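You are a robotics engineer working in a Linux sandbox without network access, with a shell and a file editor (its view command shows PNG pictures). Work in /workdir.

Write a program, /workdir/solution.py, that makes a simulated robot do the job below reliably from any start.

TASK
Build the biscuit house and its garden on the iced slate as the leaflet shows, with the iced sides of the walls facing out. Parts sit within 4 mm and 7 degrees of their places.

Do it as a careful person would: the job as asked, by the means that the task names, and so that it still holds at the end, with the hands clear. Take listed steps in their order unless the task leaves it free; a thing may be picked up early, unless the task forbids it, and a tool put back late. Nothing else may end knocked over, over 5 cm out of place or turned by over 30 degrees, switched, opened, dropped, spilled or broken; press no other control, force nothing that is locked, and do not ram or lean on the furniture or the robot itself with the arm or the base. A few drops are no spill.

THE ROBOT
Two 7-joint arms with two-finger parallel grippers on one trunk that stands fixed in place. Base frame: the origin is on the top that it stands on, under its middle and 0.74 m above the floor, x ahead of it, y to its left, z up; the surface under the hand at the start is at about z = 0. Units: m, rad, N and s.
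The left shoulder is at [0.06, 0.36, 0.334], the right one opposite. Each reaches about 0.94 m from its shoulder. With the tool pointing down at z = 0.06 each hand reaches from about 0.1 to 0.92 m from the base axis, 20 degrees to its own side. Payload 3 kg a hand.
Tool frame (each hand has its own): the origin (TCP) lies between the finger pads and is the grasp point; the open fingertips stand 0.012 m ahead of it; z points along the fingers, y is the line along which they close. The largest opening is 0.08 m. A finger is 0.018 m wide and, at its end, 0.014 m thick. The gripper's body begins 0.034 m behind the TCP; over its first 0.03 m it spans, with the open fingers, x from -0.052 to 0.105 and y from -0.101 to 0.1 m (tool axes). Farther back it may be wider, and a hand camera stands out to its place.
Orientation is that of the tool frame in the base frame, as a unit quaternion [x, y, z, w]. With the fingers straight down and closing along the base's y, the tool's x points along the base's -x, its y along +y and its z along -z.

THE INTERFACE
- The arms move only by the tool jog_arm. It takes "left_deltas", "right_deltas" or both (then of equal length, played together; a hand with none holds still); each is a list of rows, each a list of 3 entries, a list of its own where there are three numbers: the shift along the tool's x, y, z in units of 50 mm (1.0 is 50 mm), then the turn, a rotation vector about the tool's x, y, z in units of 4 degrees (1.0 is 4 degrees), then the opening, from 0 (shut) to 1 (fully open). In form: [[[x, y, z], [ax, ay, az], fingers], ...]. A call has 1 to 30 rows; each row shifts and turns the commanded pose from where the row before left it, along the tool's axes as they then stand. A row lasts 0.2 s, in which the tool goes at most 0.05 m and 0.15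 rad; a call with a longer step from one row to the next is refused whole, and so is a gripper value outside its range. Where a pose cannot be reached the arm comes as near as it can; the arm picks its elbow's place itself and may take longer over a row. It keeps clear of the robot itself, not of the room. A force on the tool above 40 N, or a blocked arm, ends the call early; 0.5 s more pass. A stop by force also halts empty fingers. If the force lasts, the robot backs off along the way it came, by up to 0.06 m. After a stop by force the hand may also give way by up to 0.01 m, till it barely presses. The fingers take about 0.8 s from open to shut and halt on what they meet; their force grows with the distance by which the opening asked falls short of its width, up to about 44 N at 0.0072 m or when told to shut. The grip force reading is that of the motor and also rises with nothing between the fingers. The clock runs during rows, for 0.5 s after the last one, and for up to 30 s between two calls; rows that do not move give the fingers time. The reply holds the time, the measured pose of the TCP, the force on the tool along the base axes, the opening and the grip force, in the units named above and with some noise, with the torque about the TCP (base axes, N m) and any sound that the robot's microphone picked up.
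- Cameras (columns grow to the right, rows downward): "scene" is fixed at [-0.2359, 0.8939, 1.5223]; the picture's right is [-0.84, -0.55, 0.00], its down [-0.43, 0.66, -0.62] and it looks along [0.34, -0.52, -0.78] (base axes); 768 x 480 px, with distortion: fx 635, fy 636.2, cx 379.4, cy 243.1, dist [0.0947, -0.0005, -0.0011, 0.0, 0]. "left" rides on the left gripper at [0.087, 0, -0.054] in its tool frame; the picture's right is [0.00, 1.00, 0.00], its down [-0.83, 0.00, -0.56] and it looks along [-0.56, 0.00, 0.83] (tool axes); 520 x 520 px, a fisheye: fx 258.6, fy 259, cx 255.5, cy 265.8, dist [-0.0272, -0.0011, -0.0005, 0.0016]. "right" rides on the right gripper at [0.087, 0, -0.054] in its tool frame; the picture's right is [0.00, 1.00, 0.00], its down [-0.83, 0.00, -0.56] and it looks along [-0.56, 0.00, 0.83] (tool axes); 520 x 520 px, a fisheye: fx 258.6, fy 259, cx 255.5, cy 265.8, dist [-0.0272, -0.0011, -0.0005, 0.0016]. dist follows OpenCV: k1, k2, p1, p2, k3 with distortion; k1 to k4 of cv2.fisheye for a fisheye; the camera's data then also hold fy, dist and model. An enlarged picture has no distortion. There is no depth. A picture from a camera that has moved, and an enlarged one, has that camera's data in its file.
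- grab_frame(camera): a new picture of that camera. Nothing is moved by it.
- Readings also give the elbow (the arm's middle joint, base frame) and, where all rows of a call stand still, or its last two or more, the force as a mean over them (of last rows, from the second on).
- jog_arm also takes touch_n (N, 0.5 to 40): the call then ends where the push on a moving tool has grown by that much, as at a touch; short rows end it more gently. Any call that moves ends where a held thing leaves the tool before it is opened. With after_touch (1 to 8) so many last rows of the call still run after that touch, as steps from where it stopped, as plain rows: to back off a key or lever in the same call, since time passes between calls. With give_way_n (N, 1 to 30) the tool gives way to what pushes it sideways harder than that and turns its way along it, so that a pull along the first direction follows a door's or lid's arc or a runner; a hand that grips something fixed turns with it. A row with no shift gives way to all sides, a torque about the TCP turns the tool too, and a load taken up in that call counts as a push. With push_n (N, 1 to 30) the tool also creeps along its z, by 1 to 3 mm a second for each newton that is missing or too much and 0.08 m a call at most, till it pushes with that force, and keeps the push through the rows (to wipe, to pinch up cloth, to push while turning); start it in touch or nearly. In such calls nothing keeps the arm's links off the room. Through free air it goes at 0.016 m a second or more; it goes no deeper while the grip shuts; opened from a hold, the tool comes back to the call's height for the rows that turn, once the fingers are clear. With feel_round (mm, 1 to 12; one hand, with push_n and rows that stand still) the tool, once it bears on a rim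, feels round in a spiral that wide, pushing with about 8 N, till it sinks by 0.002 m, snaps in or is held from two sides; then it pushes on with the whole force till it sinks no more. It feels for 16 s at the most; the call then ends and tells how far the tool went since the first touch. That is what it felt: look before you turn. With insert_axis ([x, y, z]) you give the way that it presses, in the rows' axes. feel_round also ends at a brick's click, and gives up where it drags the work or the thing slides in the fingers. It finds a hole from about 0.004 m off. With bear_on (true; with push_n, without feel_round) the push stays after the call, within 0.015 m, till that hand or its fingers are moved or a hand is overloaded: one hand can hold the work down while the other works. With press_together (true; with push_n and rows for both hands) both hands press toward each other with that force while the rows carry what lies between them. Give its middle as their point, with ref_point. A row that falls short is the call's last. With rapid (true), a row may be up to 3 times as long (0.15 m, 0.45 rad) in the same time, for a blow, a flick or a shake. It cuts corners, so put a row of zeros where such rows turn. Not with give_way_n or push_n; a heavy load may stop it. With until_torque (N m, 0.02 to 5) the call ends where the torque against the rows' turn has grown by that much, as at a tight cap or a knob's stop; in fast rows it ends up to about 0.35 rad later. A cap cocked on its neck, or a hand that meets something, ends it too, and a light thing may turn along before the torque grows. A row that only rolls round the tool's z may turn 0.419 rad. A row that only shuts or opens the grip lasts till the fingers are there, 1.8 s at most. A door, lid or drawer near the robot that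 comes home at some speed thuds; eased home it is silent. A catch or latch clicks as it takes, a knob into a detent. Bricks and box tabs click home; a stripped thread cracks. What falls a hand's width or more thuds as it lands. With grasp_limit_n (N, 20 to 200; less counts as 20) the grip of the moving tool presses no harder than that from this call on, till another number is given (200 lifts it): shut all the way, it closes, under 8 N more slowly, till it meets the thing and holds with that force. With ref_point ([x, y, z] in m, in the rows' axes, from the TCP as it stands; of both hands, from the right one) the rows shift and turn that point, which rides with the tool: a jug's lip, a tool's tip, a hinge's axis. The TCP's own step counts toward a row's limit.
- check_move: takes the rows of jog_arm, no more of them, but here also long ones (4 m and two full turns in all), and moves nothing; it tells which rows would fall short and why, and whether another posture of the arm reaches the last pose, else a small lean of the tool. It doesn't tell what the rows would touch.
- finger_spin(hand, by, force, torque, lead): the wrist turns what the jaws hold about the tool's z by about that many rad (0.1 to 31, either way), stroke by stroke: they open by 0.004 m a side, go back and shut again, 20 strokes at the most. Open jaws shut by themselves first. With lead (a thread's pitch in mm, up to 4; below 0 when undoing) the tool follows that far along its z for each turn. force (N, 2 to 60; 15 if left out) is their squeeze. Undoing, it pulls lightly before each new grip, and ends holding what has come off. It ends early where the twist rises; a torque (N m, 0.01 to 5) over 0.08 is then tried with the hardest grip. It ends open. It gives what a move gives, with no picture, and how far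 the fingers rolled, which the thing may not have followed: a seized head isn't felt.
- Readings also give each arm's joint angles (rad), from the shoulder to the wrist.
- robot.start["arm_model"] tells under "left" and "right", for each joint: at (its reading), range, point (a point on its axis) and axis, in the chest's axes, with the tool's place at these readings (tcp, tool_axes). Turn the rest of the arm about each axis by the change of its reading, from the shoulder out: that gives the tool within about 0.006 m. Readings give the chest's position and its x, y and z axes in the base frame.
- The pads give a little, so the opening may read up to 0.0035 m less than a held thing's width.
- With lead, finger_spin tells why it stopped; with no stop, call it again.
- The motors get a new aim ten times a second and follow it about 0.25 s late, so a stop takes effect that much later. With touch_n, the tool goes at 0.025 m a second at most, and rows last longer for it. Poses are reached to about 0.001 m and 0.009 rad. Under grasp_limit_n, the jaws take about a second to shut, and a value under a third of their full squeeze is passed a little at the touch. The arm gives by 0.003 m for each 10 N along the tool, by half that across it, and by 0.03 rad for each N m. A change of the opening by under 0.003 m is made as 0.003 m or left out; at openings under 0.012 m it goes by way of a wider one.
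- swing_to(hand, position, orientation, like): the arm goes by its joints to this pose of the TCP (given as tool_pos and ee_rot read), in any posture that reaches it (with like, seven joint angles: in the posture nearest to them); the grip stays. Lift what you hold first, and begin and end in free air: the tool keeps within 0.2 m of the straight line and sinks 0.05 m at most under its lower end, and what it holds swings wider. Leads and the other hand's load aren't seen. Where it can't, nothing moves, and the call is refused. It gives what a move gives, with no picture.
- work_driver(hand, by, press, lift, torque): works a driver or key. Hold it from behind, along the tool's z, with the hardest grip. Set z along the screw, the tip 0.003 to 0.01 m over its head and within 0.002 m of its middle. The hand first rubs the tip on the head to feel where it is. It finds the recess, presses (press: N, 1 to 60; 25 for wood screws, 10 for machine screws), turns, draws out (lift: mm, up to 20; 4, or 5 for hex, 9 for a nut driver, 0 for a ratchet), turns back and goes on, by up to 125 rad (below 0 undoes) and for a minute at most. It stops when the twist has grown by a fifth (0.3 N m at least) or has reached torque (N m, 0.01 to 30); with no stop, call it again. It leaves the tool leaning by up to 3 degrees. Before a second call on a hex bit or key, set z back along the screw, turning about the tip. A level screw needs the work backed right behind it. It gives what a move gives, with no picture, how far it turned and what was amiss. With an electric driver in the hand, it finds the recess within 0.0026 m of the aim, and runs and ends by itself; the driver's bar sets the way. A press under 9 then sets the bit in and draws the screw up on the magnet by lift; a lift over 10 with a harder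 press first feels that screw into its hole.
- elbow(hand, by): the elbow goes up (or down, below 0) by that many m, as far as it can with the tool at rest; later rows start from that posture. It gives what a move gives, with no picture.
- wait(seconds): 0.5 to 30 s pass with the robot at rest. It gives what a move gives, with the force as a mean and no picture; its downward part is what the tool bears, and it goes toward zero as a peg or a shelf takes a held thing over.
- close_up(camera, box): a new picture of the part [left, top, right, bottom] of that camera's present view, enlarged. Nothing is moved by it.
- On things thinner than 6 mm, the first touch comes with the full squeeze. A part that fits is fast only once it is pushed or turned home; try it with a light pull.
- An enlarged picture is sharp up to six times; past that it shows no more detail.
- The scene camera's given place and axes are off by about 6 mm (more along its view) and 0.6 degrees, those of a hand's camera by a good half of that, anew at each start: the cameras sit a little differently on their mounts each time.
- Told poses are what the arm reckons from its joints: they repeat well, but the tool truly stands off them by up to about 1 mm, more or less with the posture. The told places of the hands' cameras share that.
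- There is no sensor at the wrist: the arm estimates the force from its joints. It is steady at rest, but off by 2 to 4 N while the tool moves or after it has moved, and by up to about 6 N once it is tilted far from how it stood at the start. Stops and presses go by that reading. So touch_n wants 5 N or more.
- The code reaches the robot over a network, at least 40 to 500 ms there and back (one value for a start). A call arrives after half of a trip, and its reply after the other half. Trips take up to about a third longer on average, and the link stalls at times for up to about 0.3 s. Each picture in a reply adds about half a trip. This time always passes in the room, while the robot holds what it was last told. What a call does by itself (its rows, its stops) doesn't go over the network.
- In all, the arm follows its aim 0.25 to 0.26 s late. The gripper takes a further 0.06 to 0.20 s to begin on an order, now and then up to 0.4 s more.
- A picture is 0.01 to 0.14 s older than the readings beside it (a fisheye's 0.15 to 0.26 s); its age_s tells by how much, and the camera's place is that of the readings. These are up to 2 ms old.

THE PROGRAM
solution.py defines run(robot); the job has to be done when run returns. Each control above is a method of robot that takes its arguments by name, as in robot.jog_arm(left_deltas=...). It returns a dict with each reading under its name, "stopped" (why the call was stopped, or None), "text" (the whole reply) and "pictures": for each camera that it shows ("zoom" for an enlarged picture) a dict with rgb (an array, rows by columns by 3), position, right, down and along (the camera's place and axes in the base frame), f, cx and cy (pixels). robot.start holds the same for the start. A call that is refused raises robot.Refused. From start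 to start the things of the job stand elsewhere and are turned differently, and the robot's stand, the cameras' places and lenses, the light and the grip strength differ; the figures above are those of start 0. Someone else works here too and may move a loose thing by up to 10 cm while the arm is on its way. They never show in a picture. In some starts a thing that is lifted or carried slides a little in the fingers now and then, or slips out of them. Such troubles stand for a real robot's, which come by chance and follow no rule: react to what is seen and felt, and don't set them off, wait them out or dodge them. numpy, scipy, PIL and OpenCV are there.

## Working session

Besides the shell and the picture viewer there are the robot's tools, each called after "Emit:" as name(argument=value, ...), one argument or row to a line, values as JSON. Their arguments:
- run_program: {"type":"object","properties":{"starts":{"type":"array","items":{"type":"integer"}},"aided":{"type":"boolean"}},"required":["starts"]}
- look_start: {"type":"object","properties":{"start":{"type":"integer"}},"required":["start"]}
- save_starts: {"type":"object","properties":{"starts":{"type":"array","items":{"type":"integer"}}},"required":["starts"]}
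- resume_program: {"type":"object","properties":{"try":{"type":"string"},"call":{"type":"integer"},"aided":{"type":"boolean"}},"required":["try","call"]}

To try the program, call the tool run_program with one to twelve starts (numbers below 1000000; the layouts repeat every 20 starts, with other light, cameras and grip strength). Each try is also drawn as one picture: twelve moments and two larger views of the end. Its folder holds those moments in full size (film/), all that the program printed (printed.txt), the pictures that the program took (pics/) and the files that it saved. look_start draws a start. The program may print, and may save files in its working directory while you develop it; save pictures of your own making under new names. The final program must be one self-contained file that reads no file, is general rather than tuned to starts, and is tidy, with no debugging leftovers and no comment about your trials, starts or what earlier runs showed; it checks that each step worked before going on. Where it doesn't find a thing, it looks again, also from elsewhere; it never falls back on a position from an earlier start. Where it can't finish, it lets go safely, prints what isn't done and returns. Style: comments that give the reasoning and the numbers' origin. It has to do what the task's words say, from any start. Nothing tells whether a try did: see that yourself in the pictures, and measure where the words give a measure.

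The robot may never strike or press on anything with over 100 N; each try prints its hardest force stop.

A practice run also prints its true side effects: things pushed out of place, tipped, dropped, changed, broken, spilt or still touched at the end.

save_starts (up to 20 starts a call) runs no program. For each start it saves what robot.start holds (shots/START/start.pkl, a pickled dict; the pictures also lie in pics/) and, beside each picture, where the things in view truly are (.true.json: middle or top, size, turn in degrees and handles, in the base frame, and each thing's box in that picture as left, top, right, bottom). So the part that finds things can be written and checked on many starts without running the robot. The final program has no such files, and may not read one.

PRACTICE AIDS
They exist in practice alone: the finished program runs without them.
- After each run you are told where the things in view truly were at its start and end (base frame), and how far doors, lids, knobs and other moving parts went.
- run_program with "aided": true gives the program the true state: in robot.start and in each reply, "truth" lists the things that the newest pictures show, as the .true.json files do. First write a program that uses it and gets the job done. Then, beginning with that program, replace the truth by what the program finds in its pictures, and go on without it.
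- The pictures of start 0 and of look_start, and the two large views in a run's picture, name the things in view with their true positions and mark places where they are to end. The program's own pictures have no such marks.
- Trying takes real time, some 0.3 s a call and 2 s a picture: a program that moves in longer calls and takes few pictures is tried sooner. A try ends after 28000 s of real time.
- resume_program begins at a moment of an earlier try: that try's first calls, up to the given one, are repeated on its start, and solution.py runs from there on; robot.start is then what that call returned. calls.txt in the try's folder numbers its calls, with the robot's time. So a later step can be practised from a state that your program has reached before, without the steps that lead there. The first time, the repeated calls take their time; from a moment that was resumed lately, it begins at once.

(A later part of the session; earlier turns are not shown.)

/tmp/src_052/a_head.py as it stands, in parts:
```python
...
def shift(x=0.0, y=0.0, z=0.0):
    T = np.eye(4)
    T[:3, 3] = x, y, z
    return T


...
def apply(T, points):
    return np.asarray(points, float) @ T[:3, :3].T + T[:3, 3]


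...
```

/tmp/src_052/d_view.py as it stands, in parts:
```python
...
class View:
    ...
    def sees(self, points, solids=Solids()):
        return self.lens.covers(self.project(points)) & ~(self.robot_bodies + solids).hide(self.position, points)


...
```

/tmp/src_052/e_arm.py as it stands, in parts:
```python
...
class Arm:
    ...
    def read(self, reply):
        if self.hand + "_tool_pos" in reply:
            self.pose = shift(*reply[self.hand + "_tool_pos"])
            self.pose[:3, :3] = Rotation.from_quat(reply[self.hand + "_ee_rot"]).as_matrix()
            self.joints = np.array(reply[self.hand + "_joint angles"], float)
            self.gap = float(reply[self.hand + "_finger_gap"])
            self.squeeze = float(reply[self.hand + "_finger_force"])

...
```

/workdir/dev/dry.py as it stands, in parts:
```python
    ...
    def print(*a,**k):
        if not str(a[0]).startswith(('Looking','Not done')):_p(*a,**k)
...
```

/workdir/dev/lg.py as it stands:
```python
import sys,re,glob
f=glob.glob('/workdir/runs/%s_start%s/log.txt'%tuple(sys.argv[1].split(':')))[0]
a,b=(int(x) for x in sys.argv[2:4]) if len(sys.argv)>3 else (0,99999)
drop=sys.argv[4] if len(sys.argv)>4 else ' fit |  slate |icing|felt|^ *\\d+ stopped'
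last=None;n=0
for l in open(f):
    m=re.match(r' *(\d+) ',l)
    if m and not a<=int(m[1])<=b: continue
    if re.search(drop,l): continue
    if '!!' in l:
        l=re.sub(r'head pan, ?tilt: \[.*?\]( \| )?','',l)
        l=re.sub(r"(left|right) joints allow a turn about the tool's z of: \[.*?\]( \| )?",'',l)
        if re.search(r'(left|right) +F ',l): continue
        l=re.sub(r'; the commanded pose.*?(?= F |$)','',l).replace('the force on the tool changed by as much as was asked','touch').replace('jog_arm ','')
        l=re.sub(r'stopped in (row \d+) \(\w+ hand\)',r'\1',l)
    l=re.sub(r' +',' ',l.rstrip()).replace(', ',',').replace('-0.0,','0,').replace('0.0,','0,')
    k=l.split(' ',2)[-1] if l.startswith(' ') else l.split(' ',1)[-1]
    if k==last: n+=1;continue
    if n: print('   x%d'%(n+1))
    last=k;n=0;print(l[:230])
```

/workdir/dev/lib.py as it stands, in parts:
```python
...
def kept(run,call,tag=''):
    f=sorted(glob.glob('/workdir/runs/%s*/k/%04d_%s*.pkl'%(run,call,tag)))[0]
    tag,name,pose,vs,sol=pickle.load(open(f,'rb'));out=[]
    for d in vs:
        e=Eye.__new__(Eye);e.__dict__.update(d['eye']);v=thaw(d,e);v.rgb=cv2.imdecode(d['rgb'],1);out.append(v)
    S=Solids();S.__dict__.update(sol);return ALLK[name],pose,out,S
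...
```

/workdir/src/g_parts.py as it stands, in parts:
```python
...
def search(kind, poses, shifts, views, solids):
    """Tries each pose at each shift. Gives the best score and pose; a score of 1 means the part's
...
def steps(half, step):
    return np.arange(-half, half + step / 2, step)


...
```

View /workdir/pics/m.png

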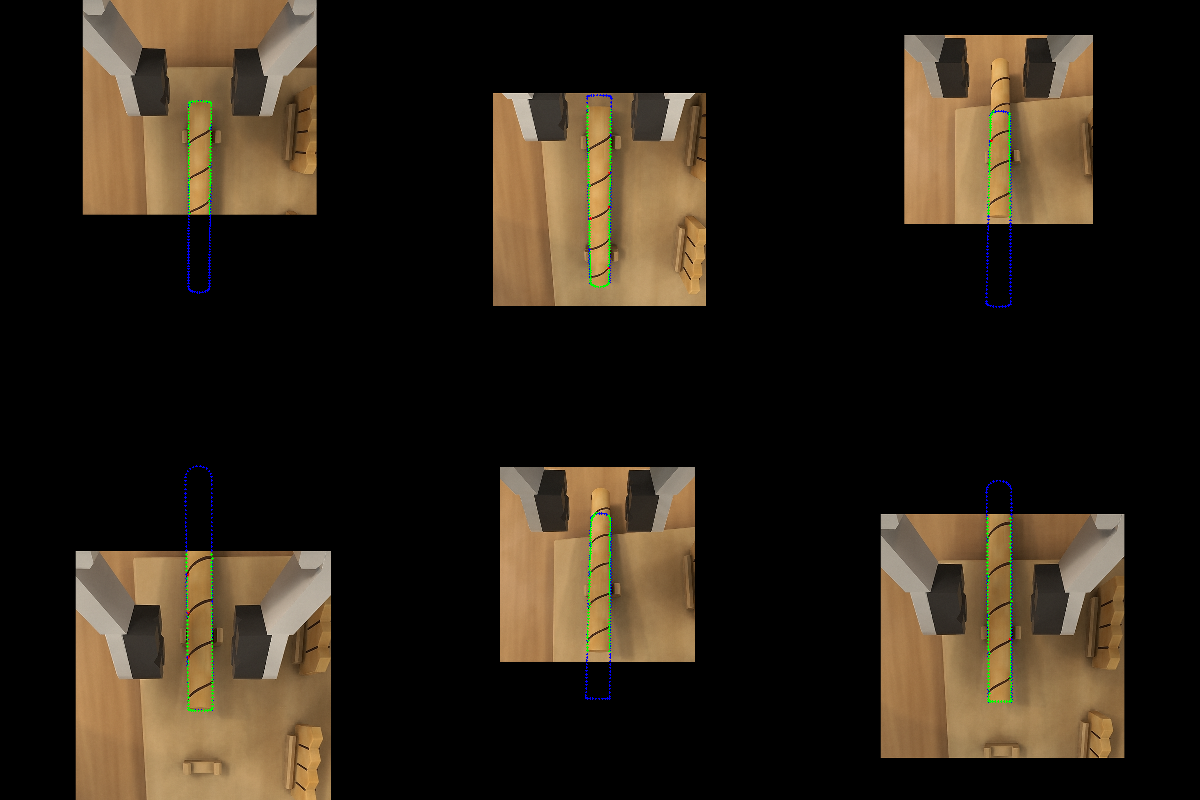

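```bash
cd /workdir && export OMP_NUM_THREADS=1 && sed -n '/def sees/,/^$/p;/def is_open/,/^$/p' src/d_view.py; cat > /tmp/v2.py <<'E'
exec(open('/workdir/dev/lib.py').read())
L=steps(.06,.004)
for f in sorted(glob.glob('/workdir/runs/052_*/k/*waferroll.pkl')+glob.glob('/workdir/runs/049_*/k/*waferroll.pkl')):
    run=f.split('/')[3];c=int(f.split('/')[-1][:4]);tag=f.split('/')[-1][5:9]
    k,T,vs,S=kept(run,c,tag)
    s=np.array([search(k,[T@shift(l)],np.zeros((1,3)),vs,S)[0] for l in L])
    v=np.array([np.mean([w.sees(apply(T@shift(l),k.skin),S) for w in vs]) for l in L])
    r=[L[np.argmax(x)]*1000 for x in (s-abs(L),v*(s-.2)-abs(L),v*(s-.2)-abs(L)/2,v*s-abs(L),v*(s-.3)-abs(L)/2)]
    if max(np.abs(r))>5: print(run,c,tag,np.round(r),round(s[15],2),round(v[15],2))
    else: print('.',end='')
E
time python /tmp/v2.py
```

```text
    def is_open(self, pixels):
        return self.lens.covers(pixels) & (sample(self.open_pixels, pixels) > 0.5)

    def sees(self, points, solids=Solids()):
        return self.lens.covers(self.project(points)) & ~(self.robot_bodies + solids).hide(self.position, points)

...................................................049_start158 371 conf [-40. -40. -40.   0. -40.] 0.53 0.99
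049_start158 383 conf [-36. -36. -36. -36. -36.] 0.53 0.94
049_start158 399 gaug [-32. -32. -32. -32. -32.] 0.53 0.72
049_start158 403 gaug [-36. -36. -36. -36. -36.] 0.61 0.72
049_start158 409 gaug [-32. -32. -36. -36. -32.] 0.6 0.72
049_start158 414 reme [-32. -32. -32. -32. -32.] 0.36 0.83
..............049_start160 463 conf [12. -4. -4. -4. -4.] 0.62 0.83
........................................................052_start164 480 reme [8. 0. 0. 0. 8.] 0.47 0.79
052_start164 539 reme [8. 0. 0. 0. 8.] 0.47 0.76
052_start164 736 reme [8. 0. 8. 0. 8.] 0.45 0.78
052_start164 855 reme [8. 8. 8. 0. 8.] 0.43 0.7
052_start164 983 reme [8. 8. 8. 8. 8.] 0.42 0.73
052_start164 1123 reme [8. 8. 8. 0. 8.] 0.45 0.76
..................................052_start169 399 conf [16.  0.  0.  0.  0.] 0.69 1.0
.052_start169 443 conf [-4. 44. 44. 48. 44.] 0.72 0.58
.052_start169 467 conf [ 0. 28. 28. 28. 28.] 0.7 0.83
................................052_start171 497 reme [-8.  0.  0.  0. -8.] 0.55 0.91
052_start171 522 reme [-8. -8. -8.  0. -8.] 0.55 0.89
052_start171 602 reme [-8. -8. -8.  0. -8.] 0.55 0.91
052_start171 628 reme [-8. -8. -8.  0. -8.] 0.56 0.89
.052_start171 835 reme [-8.  0.  0.  0.  0.] 0.52 0.81
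.................................
real	1m50.201s
user	1m46.857s
sys	0m3.196s
```

```bash
cd /workdir && python dev/lg.py 052:172 0 2000 ' fit |  slate |icing|felt|held|loose|slate views|pinch|exact|fallen|watcher|FILL|stopped' | cut -c1-150 | head -130
```

```text
 0 cwd /workdir/runs/052_start172 layout 12
 28 calibrated left [0.92 1. 0.81] [ 0.2666 -0.0461 0. ] 178.14
 56 calibrated right [0.97 1. 0.98] [ 0.2667 -0.0466 -0.0001] 178.09
 56 PLAN round window gable left 0.15 [-0.0 0.0 81.5 0.0 180.0 -0.0]
 59 confirm round window gable 0.61 0.81 [-0.3 -0.0 0.5 0.2 -0.2 -0.2]
 62 grip 0.0056 0.006 [-0.2 0.3 -0.0 -0.2 -0.0 0.0]
 64 SLIP at jog_arm left [453.7 282.1 179.5 126.7 127.6 -0.2] other [374.4 -404.8 289.6 -115.5 137.9 -0.2] clock 117.7
 64 TROUBLE the round window gable slipped out of the fingers
 151 PLAN door gable right 0.41 [-0.0 -0.0 81.5 -180.0 0.0 0.0]
 158 confirm door gable 0.74 0.9 [0.5 -1.0 0.1 -1.0 0.5 0.3]
 163 grip 0.006 0.006 [0.2 -0.3 0.0 0.1 -0.2 0.0]
 182 seated door gable [-0.3 -0.1 -0.4 0.1 -0.0 0.2]
 187 remeasure door gable 0.97 [-0.0 0.4 -1.2 -0.2 0.0 0.1]
 187 JUDGE door gable [-0.0 0.4 -1.2 -0.2 0.0 0.1] [0.0014 0.0043] True
 187 STAGE snowman right 0.25 [0.27 0.14 0.01] [-0.0 0.0 38.5 -0.0 180.0 -0.0]
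 194 confirm snowman 0.73 1.0 [0.6 -0.7 0.0 -0.3 -1.1 2.1]
 197 grip 0.0192 0.02 [0.2 -0.0 -0.3 0.0 -0.2 0.1]
 199 SET DOWN snowman
 209 SHOVE round window gable right 2.28 [-0.042 0.042 0. ] [484.6 201.2 52.4 68.7 -155.6 36.3] 0.08
 213 confirm round window gable 0.04 0.21 [-1.4 4.7 0.3 6.1 -1.2 -3.3]
 213 TROUBLE the round window gable is no longer where it was seen
 232 remeasure door gable 0.99 [-0.3 0.2 -0.9 -0.1 -0.0 0.1]
 232 JUDGE door gable [-0.3 0.2 -0.9 -0.1 -0.0 0.1] [0.001 0.0017] True
 271 PLAN round window gable left 0.36 [-57.8 8.0 27.3 16.6 118.8 -118.8]
 275 confirm round window gable 0.75 0.97 [0.5 1.0 0.1 1.2 -0.0 -0.2]
 280 grip 0.0524 0.05666127425323225 [0.8 0.1 -0.0 0.1 -0.4 -0.1]
 280 OFFER round window gable left 0.36 [-57.8 8.0 27.3 16.6 118.8 -118.8] [57.6 -0.0 48.7 -179.3 0.0 15.7]
 282 SLIP at jog_arm left [429.3 351.0 118.7 142.5 109.9 -0.4] other [374.6 -404.6 290.0 115.9 -137.7 0.2] clock 581.6
 282 TROUBLE the round window gable slipped out of the fingers
 298 remeasure door gable 0.99 [-0.4 0.3 -0.8 0.1 0.0 0.0]
 298 JUDGE door gable [-0.4 0.3 -0.8 0.1 0.0 0.0] [0.0009 0.0015] True
 337 PLAN round window gable left 2.43 [-58.9 8.9 28.1 0.8 115.7 -106.2]
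 341 confirm round window gable 0.73 0.97 [5.9 4.4 3.2 5.9 0.2 1.3]
 341 PLAN round window gable right 0.67 [57.3 9.0 27.4 90.2 17.9 -7.0]
 347 confirm round window gable 0.72 0.91 [-10.7 -0.1 -0.9 1.3 -0.6 -3.5]
 347 PLAN round window gable left 0.66 [-58.6 9.9 27.0 0.9 109.9 -114.0]
 353 confirm round window gable 0.33 0.53 [8.0 2.2 1.6 -0.7 1.7 4.3]
 353 PLAN round window gable right 0.87 [57.3 9.0 27.4 90.2 17.9 -7.0]
 359 confirm round window gable 0.73 0.9 [-8.1 1.8 -1.8 0.7 -1.6 -4.4]
 359 PLAN round window gable left 0.64 [-58.6 9.9 27.0 0.9 109.9 -114.0]
 365 confirm round window gable 0.46 0.61 [9.8 1.3 0.7 -1.3 0.3 4.1]
 365 PLAN round window gable right 1.14 [57.3 9.0 27.4 90.2 17.9 -7.0]
 371 confirm round window gable 0.75 0.92 [-9.7 2.4 -0.5 1.3 -0.3 -4.0]
 371 PLAN round window gable left 0.67 [-58.6 9.9 27.0 0.9 109.9 -114.0]
 377 confirm round window gable 0.66 0.84 [9.9 1.7 0.5 -1.1 0.4 3.4]
 377 PLAN round window gable right 0.67 [57.3 9.0 27.4 90.2 17.9 -7.0]
 383 confirm round window gable 0.72 0.9 [-9.9 -0.2 -0.7 1.1 -0.5 -3.4]
 383 PLAN round window gable left 0.66 [-58.6 9.9 27.0 0.9 109.9 -114.0]
 389 confirm round window gable 0.28 0.5 [7.5 2.5 1.7 -0.6 2.0 4.4]
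 389 PLAN round window gable right 0.81 [57.8 8.0 27.3 89.4 12.5 -12.5]
 395 confirm round window gable 0.74 0.93 [-6.8 2.2 -0.9 0.4 -1.9 -3.9]
 395 PLAN round window gable left 0.85 [-58.6 9.9 27.0 0.9 109.9 -114.0]
 401 confirm round window gable 0.73 0.96 [10.4 1.7 -0.4 -1.1 0.6 3.2]
 401 PLAN round window gable right 1.25 [57.3 11.5 27.4 90.2 17.9 -7.0]
 407 confirm round window gable 0.17 0.38 [-4.9 6.4 1.1 4.0 -3.9 -4.5]
 407 TROUBLE the round window gable is no longer where it was seen
 426 remeasure door gable 0.98 [-0.4 0.3 -0.9 0.1 0.0 0.1]
 426 JUDGE door gable [-0.4 0.3 -0.9 0.1 0.0 0.1] [0.001 0.0023] True
 465 PLAN round window gable left 1.38 [-58.2 11.5 27.1 88.3 -7.0 17.9]
 469 confirm round window gable 0.49 0.68 [0.5 4.2 2.5 9.1 -1.1 -3.5]
 469 PLAN round window gable left 0.59 [-58.6 9.9 27.0 0.9 109.9 -114.0]
 473 confirm round window gable 0.58 0.79 [5.2 0.5 -0.4 -2.3 1.3 1.8]
 479 grip 0.0498 0.05666127425323225 [0.0 0.5 -0.2 -0.1 0.0 0.4]
 479 OFFER round window gable left 0.59 [-58.6 9.9 27.0 0.9 109.9 -114.0] [57.6 0.0 48.7 -0.0 -170.0 -0.0]
 485 TAKE 0.24 [-58.6 10.1 26.5 1.3 109.8 -113.6] [57.6 0.0 48.7 -0.0 -170.0 -0.0]
 487 offered 0.99 [-0.7 1.5 2.0 -1.2 -0.2 1.2]
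 490 offered 1.0 [0.6 1.4 4.1 -1.3 -0.7 1.0]
 492 took 0.0056 [0.4 0.0 -1.0 -0.3 0.2 -0.1]
 513 seated round window gable [0.1 0.2 -0.1 -0.1 0.1 -0.0]
 518 remeasure round window gable 0.88 [0.9 -0.1 -3.7 -0.1 -0.1 -0.1]
 518 JUDGE round window gable [0.9 -0.1 -3.7 -0.1 -0.1 -0.1] [0.0038 0.0035] False
 535 remeasure round window gable 0.81 [1.0 -0.0 -3.8 -0.4 0.1 -0.3]
 535 JUDGE round window gable [1.0 -0.0 -3.8 -0.4 0.1 -0.3] [0.0039 0.0093] False
 535 remeasure door gable 0.98 [-0.3 0.3 -0.8 0.0 -0.0 0.0]
 535 JUDGE door gable [-0.3 0.3 -0.8 0.0 -0.0 0.0] [0.0009 0.001 ] True
 535 MEND round window gable [0.0039 0.0093] ('left',np.float64(0.21),'[-0.0 -0.0 81.5 -0.0 180.0 -0.0]')
 541 confirm round window gable 0.5 1.0 [0.6 1.7 -0.2 0.3 -0.8 0.2]
 546 grip 0.0046 0.006 [0.7 0.7 -0.5 0.2 -0.2 -0.2]
 559 seated round window gable [1.1 -0.2 0.6 0.1 -0.4 0.2]
 564 remeasure round window gable 0.85 [0.5 -0.1 -3.9 -0.0 0.1 0.3]
 564 JUDGE round window gable [0.5 -0.1 -3.9 -0.0 0.1 0.3] [0.0039 0.0058] False
 580 remeasure round window gable 0.75 [0.7 -0.7 -3.8 -0.7 0.3 0.0]
 580 JUDGE round window gable [0.7 -0.7 -3.8 -0.7 0.3 0.0] [0.0039 0.013 ] False
 580 remeasure door gable 0.98 [-0.4 0.2 -0.7 0.0 0.1 0.0]
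 580 JUDGE door gable [-0.4 0.2 -0.7 0.0 0.1 0.0] [0.0008 0.0018] True
 580 MEND round window gable [0.0039 0.013 ] ('left',np.float64(0.21),'[-0.0 0.0 81.5 0.0 180.0 -0.0]')
 586 confirm round window gable 0.5 0.99 [0.1 2.1 -0.4 0.4 -0.5 0.4]
 591 grip 0.004 0.006 [-0.3 -0.4 -0.2 -0.1 -0.3 0.3]
 603 seated round window gable [0.5 0.2 -0.1 -0.2 -0.3 0.2]
 608 remeasure round window gable 0.62 [0.7 0.0 -3.7 -0.4 -0.0 -0.6]
 608 JUDGE round window gable [0.7 0.0 -3.7 -0.4 -0.0 -0.6] [0.0038 0.0122] True
 624 remeasure round window gable 0.74 [0.4 -0.0 -3.9 -1.0 0.5 -0.7]
 624 JUDGE round window gable [0.4 -0.0 -3.9 -1.0 0.5 -0.7] [0.004 0.0224] True
 624 remeasure door gable 0.98 [-0.3 0.2 -0.8 0.0 0.0 0.0]
 624 JUDGE door gable [-0.3 0.2 -0.8 0.0 0.0 0.0] [0.0009 0.0011] True
 624 PLAN wall left 0.16 [0.0 -0.0 49.5 0.0 180.0 0.0]
 627 confirm wall 0.81 0.97 [-0.5 -0.5 0.1 -1.2 -0.2 -0.5]
 630 grip 0.0058 0.006 [0.4 0.3 -0.7 0.1 -0.1 -0.0]
 651 seated wall [-0.7 0.6 0.4 0.1 0.0 -0.2]
 656 remeasure wall 0.92 [0.2 0.3 -0.8 -0.7 0.0 -0.0]
 656 JUDGE wall [0.2 0.3 -0.8 -0.7 0.0 -0.0] [0.001 0.0117] True
 656 PLAN wall left 0.26 [-0.0 -0.0 49.5 -0.0 180.0 0.0]
 662 confirm wall 0.48 0.64 [-2.8 0.1 0.3 -0.4 -0.1 0.3]
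 665 grip 0.006 0.006 [0.2 -0.4 -0.5 -0.2 -0.0 -0.1]
 685 seated wall [-0.4 -0.1 0.1 0.1 0.3 -0.2]
 690 remeasure wall 0.95 [0.2 0.1 -0.6 0.2 0.1 0.0]
 690 JUDGE wall [0.2 0.1 -0.6 0.2 0.1 0.0] [0.0006 0.0038] True
 706 remeasure round window gable 0.74 [0.3 0.2 -4.0 -0.7 0.6 -0.7]
 706 JUDGE round window gable [0.3 0.2 -4.0 -0.7 0.6 -0.7] [0.0042 0.0195] True
 706 remeasure door gable 0.94 [-0.4 0.1 -0.8 -0.1 -0.0 -0.1]
 706 JUDGE door gable [-0.4 0.1 -0.8 -0.1 -0.0 -0.1] [0.0009 0.0028] True
 706 remeasure wall 0.99 [0.2 0.2 -0.4 -0.4 0.2 -0.2]
 706 JUDGE wall [0.2 0.2 -0.4 -0.4 0.2 -0.2] [0.0007 0.009 ] True
 706 remeasure wall 0.83 [0.6 -0.2 0.0 -0.6 0.1 0.0]
 706 JUDGE wall [0.6 -0.2 0.0 -0.6 0.1 0.0] [0.0006 0.0102] True
 706 PLAN roof right 0.68 [-0.6 -0.6 22.4 -159.8 -66.2 -21.0]
 720 confirm roof 0.75 1.0 [1.1 0.6 2.0 -0.3 -0.6 0.1]
 723 grip 0.0168 0.0172 [0.6 0.2 -0.1 -0.0 0.2 -0.0]
 725 SLIP at jog_arm right [418.7 -360.1 221.5 -63.5 -153.6 -8.5] other [340.8 513.3 403.2 -44.0 172.4 0.7] clock 1492.1
 725 TROUBLE the roof slipped out of the fingers
 726 CAP
 726 END real 1924 cpu 351 MB 533
```

```bash
cd /workdir && grep -H " grip .* 0.0566" runs/0[45]*/log.txt | cut -c1-90; echo; grep -H " grip 0.0[45]" runs/0[45]*/log.txt | grep -v 0.0566 | cut -c1-90; ls runs/052_start172 | head -20; cat runs/052_start172/printed.txt | head; sed -n '279,282p;478,481p' runs/052_start172/calls.txt | cut -c1-300; grep "wafer roll" runs/052_start164/log.txt runs/052_start171/log.txt | grep "JUDGE\|MEND" | cut -c1-130; grep -n "GABLE" src/b_shapes.py
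```

```text
runs/044_start124/log.txt:  64  grip 0.0515 0.05666127425323225 [-0.1 0.0 0.1 0.2 0.2 -0.0
runs/045_start124/log.txt:   6  grip 0.0526 0.05666127425323225 [0.2 -0.2 0.5 0.0 -0.2 0.3
runs/046_start67/log.txt:  11  grip 0.0536 0.05666127425323225 [0.2 0.4 0.3 -0.4 -0.1 -0.5
runs/047_start63/log.txt:  66  grip 0.0526 0.05666127425323225 [-0.0 0.0 0.3 0.1 0.4 0.4]
runs/052_start172/log.txt: 280  grip 0.0524 0.05666127425323225 [0.8 0.1 -0.0 0.1 -0.4 -0.
runs/052_start172/log.txt: 479  grip 0.0498 0.05666127425323225 [0.0 0.5 -0.2 -0.1 0.0 0.4

runs/043_start120/log.txt: 529  grip 0.0462 0.049305 [-0.5 0.4 -0.6 0.3 0.1 -0.1]
runs/043_start120/log.txt: 787  grip 0.0483 0.05 [0.8 0.3 0.0 -0.3 0.0 -0.4]
runs/043_start120/log.txt: 824  grip 0.0483 0.05 [-0.1 -0.1 -0.1 0.2 0.2 0.1]
runs/043_start121/log.txt: 427  grip 0.0468 0.049305 [-0.7 -0.7 -0.2 -0.2 0.2 0.1]
runs/043_start121/log.txt: 674  grip 0.0476 0.05 [-0.2 0.5 -0.4 0.0 -0.2 0.3]
runs/043_start121/log.txt: 714  grip 0.0476 0.05 [0.2 0.2 0.9 -0.1 -0.0 -0.0]
runs/043_start122/log.txt: 435  grip 0.0483 0.049305 [0.1 -0.2 -0.3 -0.1 -0.0 -0.0]
runs/043_start122/log.txt: 630  grip 0.0483 0.05 [-0.2 -0.2 -0.1 0.2 -0.2 0.0]
runs/043_start122/log.txt: 662  grip 0.0483 0.05 [-0.1 0.9 -0.2 -0.2 0.1 -0.1]
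runs/043_start123/log.txt: 561  grip 0.0462 0.049305 [0.0 -0.1 0.5 0.4 0.0 0.1]
runs/043_start123/log.txt: 770  grip 0.048 0.05 [-0.3 -0.3 0.6 0.3 0.0 0.1]
runs/043_start123/log.txt: 808  grip 0.0484 0.05 [-0.3 -0.2 0.3 0.0 0.1 -0.2]
runs/043_start125/log.txt: 439  grip 0.0464 0.049305 [0.3 -0.2 0.0 0.0 0.5 -0.3]
runs/043_start128/log.txt: 468  grip 0.0482 0.049305 [-0.1 -0.2 -0.5 0.5 0.2 -0.2]
runs/043_start128/log.txt: 797  grip 0.0484 0.05 [-0.1 -0.6 0.2 0.0 -0.1 -0.1]
runs/043_start128/log.txt: 840  grip 0.0484 0.05 [-0.7 -0.2 0.0 0.1 0.1 -0.0]
runs/043_start130/log.txt: 476  grip 0.0462 0.049305 [0.2 -0.2 -0.8 0.1 0.0 -0.2]
runs/043_start130/log.txt: 733  grip 0.0462 0.05 [-0.8 -0.0 0.1 -0.1 -0.0 -0.3]
runs/043_start130/log.txt: 774  grip 0.0481 0.05 [-0.4 0.2 0.2 -0.2 -0.1 0.2]
runs/043_start133/log.txt: 503  grip 0.0442 0.049305 [-0.1 0.2 0.3 0.1 -0.1 -0.0]
runs/043_start133/log.txt:1004  grip 0.0483 0.05 [-0.2 -0.2 1.1 0.0 0.1 0.0]
runs/043_start133/log.txt:1037  grip 0.048 0.05 [0.2 0.1 -0.5 0.2 0.1 -0.3]
runs/043_start136/log.txt: 547  grip 0.0465 0.049305 [-0.2 -0.1 -0.3 0.1 0.3 0.1]
runs/043_start136/log.txt: 609  grip 0.0462 0.049305 [0.5 -0.5 0.8 0.4 0.2 -0.2]
runs/048_start140/log.txt: 582  grip 0.0463 0.049305 [-0.3 0.4 -0.1 0.2 -0.2 -0.3]
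runs/048_start140/log.txt: 823  grip 0.0481 0.05 [0.3 0.2 -0.6 0.1 -0.1 0.1]
runs/048_start140/log.txt: 860  grip 0.0481 0.05 [0.3 0.2 0.1 0.1 0.0 -0.0]
runs/048_start141/log.txt: 418  grip 0.048 0.049305 [-0.1 0.2 0.1 -0.1 -0.1 0.2]
runs/048_start141/log.txt: 702  grip 0.0477 0.05 [-0.3 0.1 -1.0 -0.4 0.0 0.2]
runs/048_start141/log.txt: 737  grip 0.0477 0.05 [-1.0 0.0 -0.0 -0.3 -0.0 -0.3]
runs/048_start142/log.txt: 437  grip 0.0451 0.049305 [-0.0 -0.3 0.5 -0.2 -0.3 -0.1]
runs/048_start142/log.txt: 749  grip 0.0481 0.05 [-0.5 0.2 0.3 0.1 -0.1 0.2]
runs/048_start142/log.txt: 781  grip 0.0481 0.05 [-0.3 0.1 -0.6 0.1 -0.0 -0.1]
runs/048_start143/log.txt: 589  grip 0.0446 0.049305 [-0.3 0.4 -0.1 -0.1 0.4 -0.2]
runs/048_start143/log.txt: 876  grip 0.0483 0.05 [-0.0 -0.1 0.4 0.1 -0.1 -0.2]
runs/048_start143/log.txt: 906  grip 0.0483 0.05 [-0.4 -0.4 0.0 0.3 0.0 -0.1]
runs/048_start144/log.txt: 461  grip 0.0465 0.049305 [-0.1 -0.2 -0.4 0.2 -0.3 0.5]
runs/048_start144/log.txt: 661  grip 0.0485 0.05 [0.2 -0.0 -0.3 0.0 -0.3 0.4]
runs/048_start144/log.txt: 698  grip 0.0486 0.05 [-0.6 0.4 -0.5 0.3 0.1 0.2]
runs/048_start145/log.txt: 528  grip 0.0447 0.049305 [0.3 -0.4 0.1 0.0 -0.1 0.1]
runs/048_start145/log.txt:1158  grip 0.0483 0.05 [-0.7 0.1 0.8 -0.2 0.1 -0.2]
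runs/048_start145/log.txt:1192  grip 0.0483 0.05 [0.2 -0.8 -0.1 -0.0 -0.1 0.3]
runs/048_start146/log.txt: 466  grip 0.0481 0.049305 [1.0 0.0 0.2 0.2 0.3 0.1]
runs/048_start146/log.txt: 737  grip 0.0481 0.05 [0.5 -0.1 -0.3 -0.0 -0.1 -0.1]
runs/048_start146/log.txt: 778  grip 0.0481 0.05 [-0.2 -0.8 -0.0 -0.0 0.1 0.0]
runs/048_start148/log.txt: 453  grip 0.0484 0.049305 [0.2 -0.2 0.7 -0.0 -0.4 0.1]
runs/048_start148/log.txt: 853  grip 0.0485 0.05 [-0.8 -0.0 0.3 0.1 -0.2 0.2]
runs/048_start148/log.txt: 891  grip 0.0484 0.05 [0.8 -0.1 0.6 0.3 0.1 0.1]
runs/048_start149/log.txt: 664  grip 0.0447 0.049305 [0.4 -0.1 0.7 -0.1 -0.1 -0.1]
runs/048_start149/log.txt: 962  grip 0.048 0.05 [-0.5 -0.0 -0.2 -0.2 0.0 -0.1]
runs/048_start149/log.txt: 996  grip 0.0483 0.05 [0.3 -0.2 0.5 -0.1 -0.3 -0.3]
runs/048_start150/log.txt: 477  grip 0.0478 0.049305 [-0.2 -0.5 -1.0 -0.1 -0.4 0.0]
runs/048_start150/log.txt: 784  grip 0.047 0.05 [-0.0 0.0 -0.7 -0.2 -0.2 -0.4]
runs/048_start150/log.txt: 865  grip 0.047 0.05 [0.0 0.1 -0.7 0.4 -0.1 0.1]
runs/048_start150/log.txt: 900  grip 0.0483 0.05 [-0.0 0.7 -0.7 -0.1 0.0 0.0]
runs/048_start151/log.txt: 626  grip 0.0465 0.049305 [0.9 -0.5 -0.3 0.0 0.0 -0.1]
runs/048_start151/log.txt:1036  grip 0.0485 0.05 [-0.0 -0.5 -0.3 -0.1 -0.2 0.1]
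runs/048_start151/log.txt:1075  grip 0.0486 0.05 [-0.0 0.2 0.5 0.0 -0.2 -0.0]
runs/049_start152/log.txt: 436  grip 0.0483 0.049305 [0.1 0.4 -0.2 -0.1 -0.0 0.3]
runs/049_start152/log.txt: 716  grip 0.0485 0.05 [0.3 0.2 -0.3 -0.2 -0.1 -0.0]
runs/049_start152/log.txt: 781  grip 0.0485 0.05 [-0.7 -0.4 0.1 -0.2 0.4 -0.1]
runs/049_start152/log.txt: 818  grip 0.0485 0.05 [-0.2 -0.1 -0.1 0.0 0.0 0.1]
runs/049_start153/log.txt: 463  grip 0.0447 0.049305 [0.3 0.6 0.3 -0.2 0.3 -0.3]
runs/049_start153/log.txt: 733  grip 0.0484 0.05 [-0.1 0.1 -0.2 -0.1 -0.1 0.4]
runs/049_start153/log.txt: 763  grip 0.0484 0.05 [-0.1 0.4 0.3 0.3 0.2 -0.3]
runs/049_start154/log.txt: 454  grip 0.0462 0.049305 [-0.2 0.4 0.3 0.3 -0.0 0.1]
runs/049_start154/log.txt: 822  grip 0.0474 0.05 [0.9 0.2 -0.3 -0.1 0.0 -0.2]
runs/049_start154/log.txt: 854  grip 0.0462 0.05 [-0.3 0.2 0.3 -0.3 -0.4 -0.0]
runs/049_start155/log.txt: 556  grip 0.0464 0.049305 [0.1 -0.1 -0.1 0.1 -0.3 -0.2]
runs/049_start155/log.txt: 813  grip 0.0484 0.05 [0.0 -0.2 -0.7 0.5 0.0 -0.1]
runs/049_start155/log.txt: 849  grip 0.0484 0.05 [0.1 0.1 -0.4 -0.2 0.2 -0.3]
runs/049_start156/log.txt: 456  grip 0.0462 0.049305 [-0.2 0.2 -0.5 0.3 -0.3 -0.1]
runs/049_start156/log.txt: 723  grip 0.0483 0.05 [0.4 0.0 -0.0 0.1 -0.1 -0.2]
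runs/049_start156/log.txt: 757  grip 0.0483 0.05 [0.5 0.5 0.0 -0.0 -0.1 -0.1]
runs/049_start158/log.txt: 460  grip 0.0463 0.049305 [-0.2 -0.2 -0.1 0.0 0.1 0.3]
runs/049_start158/log.txt: 799  grip 0.0483 0.05 [-0.2 -0.1 -0.1 -0.2 0.3 -0.1]
runs/049_start158/log.txt: 839  grip 0.0483 0.05 [0.1 0.5 -0.4 0.2 -0.2 -0.1]
runs/049_start159/log.txt: 493  grip 0.0465 0.049305 [-0.6 -0.1 -0.3 0.0 0.0 0.2]
runs/049_start159/log.txt: 746  grip 0.0484 0.05 [0.5 0.2 0.4 0.3 -0.2 -0.1]
runs/049_start159/log.txt: 780  grip 0.0484 0.05 [-0.3 -0.0 -0.5 0.1 -0.2 -0.3]
runs/049_start160/log.txt: 614  grip 0.0462 0.049305 [0.2 0.5 0.5 0.2 -0.2 0.1]
runs/049_start160/log.txt: 937  grip 0.0483 0.05 [0.4 0.2 -0.4 0.0 0.0 -0.5]
runs/049_start160/log.txt: 967  grip 0.0483 0.05 [-0.1 0.4 -0.4 0.1 -0.2 -0.2]
runs/049_start161/log.txt: 447  grip 0.0474 0.049305 [0.1 0.4 0.6 -0.1 0.0 -0.0]
runs/049_start161/log.txt: 704  grip 0.0474 0.05 [-0.8 0.4 -0.4 0.1 -0.2 0.2]
runs/049_start161/log.txt: 741  grip 0.0474 0.05 [-0.1 0.9 -0.2 0.2 -0.0 -0.3]
runs/049_start162/log.txt: 451  grip 0.046 0.049305 [0.3 0.3 -0.3 0.2 -0.0 -0.2]
runs/049_start162/log.txt: 853  grip 0.0484 0.05 [-0.3 -0.0 -0.1 -0.0 0.0 0.3]
runs/049_start162/log.txt: 890  grip 0.0484 0.05 [0.3 -0.3 -0.6 -0.1 0.1 -0.1]
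runs/049_start167/log.txt: 610  grip 0.0462 0.049305 [-0.4 0.1 -0.2 -0.0 0.0 0.1]
runs/049_start167/log.txt:1010  grip 0.0481 0.05 [0.2 0.2 -0.3 -0.3 0.1 0.0]
runs/049_start167/log.txt:1045  grip 0.0477 0.05 [0.3 -0.1 -0.1 0.0 -0.2 -0.1]
runs/052_start163/log.txt: 426  grip 0.0462 0.049305 [0.2 -0.0 0.1 0.1 0.3 0.3]
runs/052_start163/log.txt: 644  grip 0.0481 0.05 [0.0 -0.1 -0.4 -0.0 -0.1 0.0]
runs/052_start163/log.txt: 676  grip 0.0483 0.05 [0.0 0.3 -0.0 0.5 -0.2 -0.2]
runs/052_start164/log.txt: 579  grip 0.0462 0.049305 [-0.5 -0.6 -0.3 0.1 -0.1 -0.4]
runs/052_start164/log.txt: 783  grip 0.048 0.05 [-0.4 -0.4 0.7 0.0 -0.5 0.3]
runs/052_start164/log.txt: 822  grip 0.048 0.05 [-0.7 0.2 -0.1 0.1 -0.2 -0.0]
runs/052_start164/log.txt: 908  grip 0.0473 0.05 [-0.0 0.1 -0.4 -0.1 0.0 -0.2]
runs/052_start164/log.txt:1036  grip 0.047 0.05 [-0.7 0.1 -0.6 -0.0 -0.2 -0.3]
runs/052_start165/log.txt: 532  grip 0.0461 0.049305 [0.1 0.1 -0.5 0.0 -0.1 0.1]
runs/052_start165/log.txt: 620  grip 0.04 0.0410875 [-0.1 -0.2 -0.1 -0.1 -0.0 -0.2]
runs/052_start165/log.txt: 954  grip 0.0479 0.05 [-0.4 0.4 0.5 -0.0 -0.2 0.2]
runs/052_start165/log.txt: 983  grip 0.0475 0.05 [0.2 -0.2 -0.6 -0.3 0.1 0.0]
runs/052_start166/log.txt: 472  grip 0.0482 0.049305 [0.2 0.3 -0.4 -0.3 -0.0 0.2]
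runs/052_start166/log.txt: 742  grip 0.0482 0.05 [-0.9 0.4 -0.0 0.1 -0.1 -0.2]
runs/052_start166/log.txt: 826  grip 0.0479 0.05 [-0.2 0.2 0.5 0.1 -0.3 0.5]
runs/052_start168/log.txt: 447  grip 0.0467 0.049305 [0.2 -0.4 -0.8 -0.1 0.0 -0.3]
runs/052_start168/log.txt: 859  grip 0.0481 0.05 [0.0 0.4 0.4 0.2 0.0 0.1]
runs/052_start168/log.txt: 891  grip 0.0481 0.05 [-0.8 -0.3 -0.5 0.1 -0.2 -0.3]
runs/052_start170/log.txt: 451  grip 0.0479 0.049305 [0.4 -0.1 -0.4 -0.1 -0.1 -0.2]
runs/052_start170/log.txt: 719  grip 0.0469 0.05 [0.4 -0.0 0.2 0.0 0.2 -0.0]
runs/052_start170/log.txt: 819  grip 0.0469 0.05 [-0.5 0.6 0.1 -0.1 0.1 -0.3]
runs/052_start170/log.txt:1064  grip 0.0479 0.05 [0.3 0.4 0.0 -0.1 -0.1 -0.0]
runs/052_start171/log.txt: 432  grip 0.0456 0.056145 [-0.3 -0.3 -0.4 -0.0 -0.4 -0.0]
runs/052_start177/log.txt: 507  grip 0.048 0.049305 [-0.6 -0.2 -0.3 -0.1 0.0 0.0]
runs/052_start177/log.txt: 971  grip 0.0483 0.05 [1.0 -0.0 0.4 -0.1 -0.1 0.2]
runs/052_start177/log.txt:1008  grip 0.0483 0.05 [0.3 -0.8 -0.2 0.0 0.0 -0.1]
runs/052_start178/log.txt: 421  grip 0.0461 0.049305 [-0.1 0.4 0.5 0.1 -0.3 0.2]
runs/052_start178/log.txt: 523  grip 0.04 0.0410875 [-0.1 0.0 0.3 0.4 0.1 0.2]
runs/052_start178/log.txt: 693  grip 0.0477 0.05 [0.1 0.1 -0.1 0.1 -0.3 -0.1]
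runs/052_start178/log.txt: 745  grip 0.0474 0.05 [0.2 -0.4 -0.1 -0.1 -0.0 -0.0]
runs/052_start179/log.txt: 483  grip 0.0437 0.049305 [-0.0 -0.1 -0.5 0.0 -0.3 0.1]
runs/052_start179/log.txt: 574  grip 0.0451 0.049305 [0.0 0.8 0.1 0.1 -0.5 0.1]
runs/052_start179/log.txt: 829  grip 0.0477 0.05 [0.5 0.2 -0.1 0.1 -0.1 -0.0]
runs/052_start179/log.txt: 860  grip 0.0481 0.05 [0.1 0.5 -0.6 0.4 -0.3 -0.0]
calls.txt
film
film.png
k
log.txt
pics
printed.txt
solution.py
trace.txt
Looking again: the round window gable slipped out of the fingers.
Looking again: the round window gable is no longer where it was seen.
Looking again: the round window gable slipped out of the fingers.
Looking again: the round window gable is no longer where it was seen.
Looking again: the roof slipped out of the fingers.
dev cap
279 577.4 s jog_arm
280 579.4 s jog_arm
281 581.6 s jog_arm
282 582.9 s jog_arm
478 1073.2 s jog_arm
479 1075.4 s jog_arm
480 1077.3 s jog_arm
481 1079.3 s jog_arm
runs/052_start164/log.txt: 418  JUDGE wafer roll [0.3 0.2 -1.1 0.8 0.1 -179.8] [0.0012 0.0095] True
runs/052_start164/log.txt: 480  JUDGE wafer roll [0.4 -0.1 -0.4 0.1 -0.1 -179.8] [0.0006 0.003 ] True
runs/052_start164/log.txt: 539  JUDGE wafer roll [0.4 -0.2 -0.4 0.0 -0.1 -179.8] [0.0006 0.0035] True
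runs/052_start164/log.txt: 736  JUDGE wafer roll [0.4 -0.5 -0.3 0.2 -0.1 -179.8] [0.0007 0.0041] True
runs/052_start164/log.txt: 855  JUDGE wafer roll [0.7 -0.1 -0.4 0.1 0.2 -179.8] [0.0008 0.0041] True
runs/052_start164/log.txt: 983  JUDGE wafer roll [0.7 -0.1 -0.5 0.0 0.2 -179.8] [0.0009 0.0037] True
runs/052_start164/log.txt:1123  JUDGE wafer roll [0.5 0.0 -0.6 0.1 0.4 -179.9] [0.0007 0.0048] True
runs/052_start171/log.txt: 387  JUDGE wafer roll [-0.3 0.3 -0.8 -0.0 -0.2 -0.3] [0.0009 0.006 ] True
runs/052_start171/log.txt: 497  JUDGE wafer roll [-1.0 -0.2 0.3 -0.1 0.2 -0.4] [0.001 0.008] True
runs/052_start171/log.txt: 522  JUDGE wafer roll [-1.0 -0.0 0.1 -0.0 0.2 -0.4] [0.001  0.0078] True
runs/052_start171/log.txt: 602  JUDGE wafer roll [-0.9 -0.2 0.3 -0.1 0.2 -0.4] [0.001  0.0077] True
runs/052_start171/log.txt: 628  JUDGE wafer roll [-1.0 -0.0 0.1 -0.0 0.2 -0.4] [0.0009 0.008 ] True
runs/052_start171/log.txt: 701  JUDGE wafer roll [-0.7 0.1 -0.2 -0.1 0.2 -0.4] [0.0007 0.0079] True
runs/052_start171/log.txt: 835  JUDGE wafer roll [-0.8 -0.0 -0.2 -0.1 0.2 -0.3] [0.0008 0.0071] True
runs/052_start171/log.txt: 962  JUDGE wafer roll [-10.5 -0.3 -0.3 -0.1 1.1 -1.0] [0.0104 0.0253] False
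199:GABLE_OUTLINE = [(0.050, 0), (0.050, 0.036), (0.065, 0.0445), (0.0695, 0.051), (0.0655, 0.0545),
201:GABLE_SOLIDS = union([box(0.050, 0.003, (0, 0.055)), box(0.0695, 0.003, (0.040, 0.0545))] + [
217:    return Kind(name, "biscuit", [slab(GABLE_OUTLINE, 0.006)], GABLE_SOLIDS,
238:DOOR_GABLE, WINDOW_GABLE = gable("door gable"), gable("round window gable")
242:PANELS = DOOR_GABLE, WINDOW_GABLE, WALL
350:    return [[Place(WINDOW_GABLE, house @ planar(0, 0.0501, 0, pi), groove),
351:             Place(DOOR_GABLE, house @ planar(0, -0.0501, 0), groove)],
```

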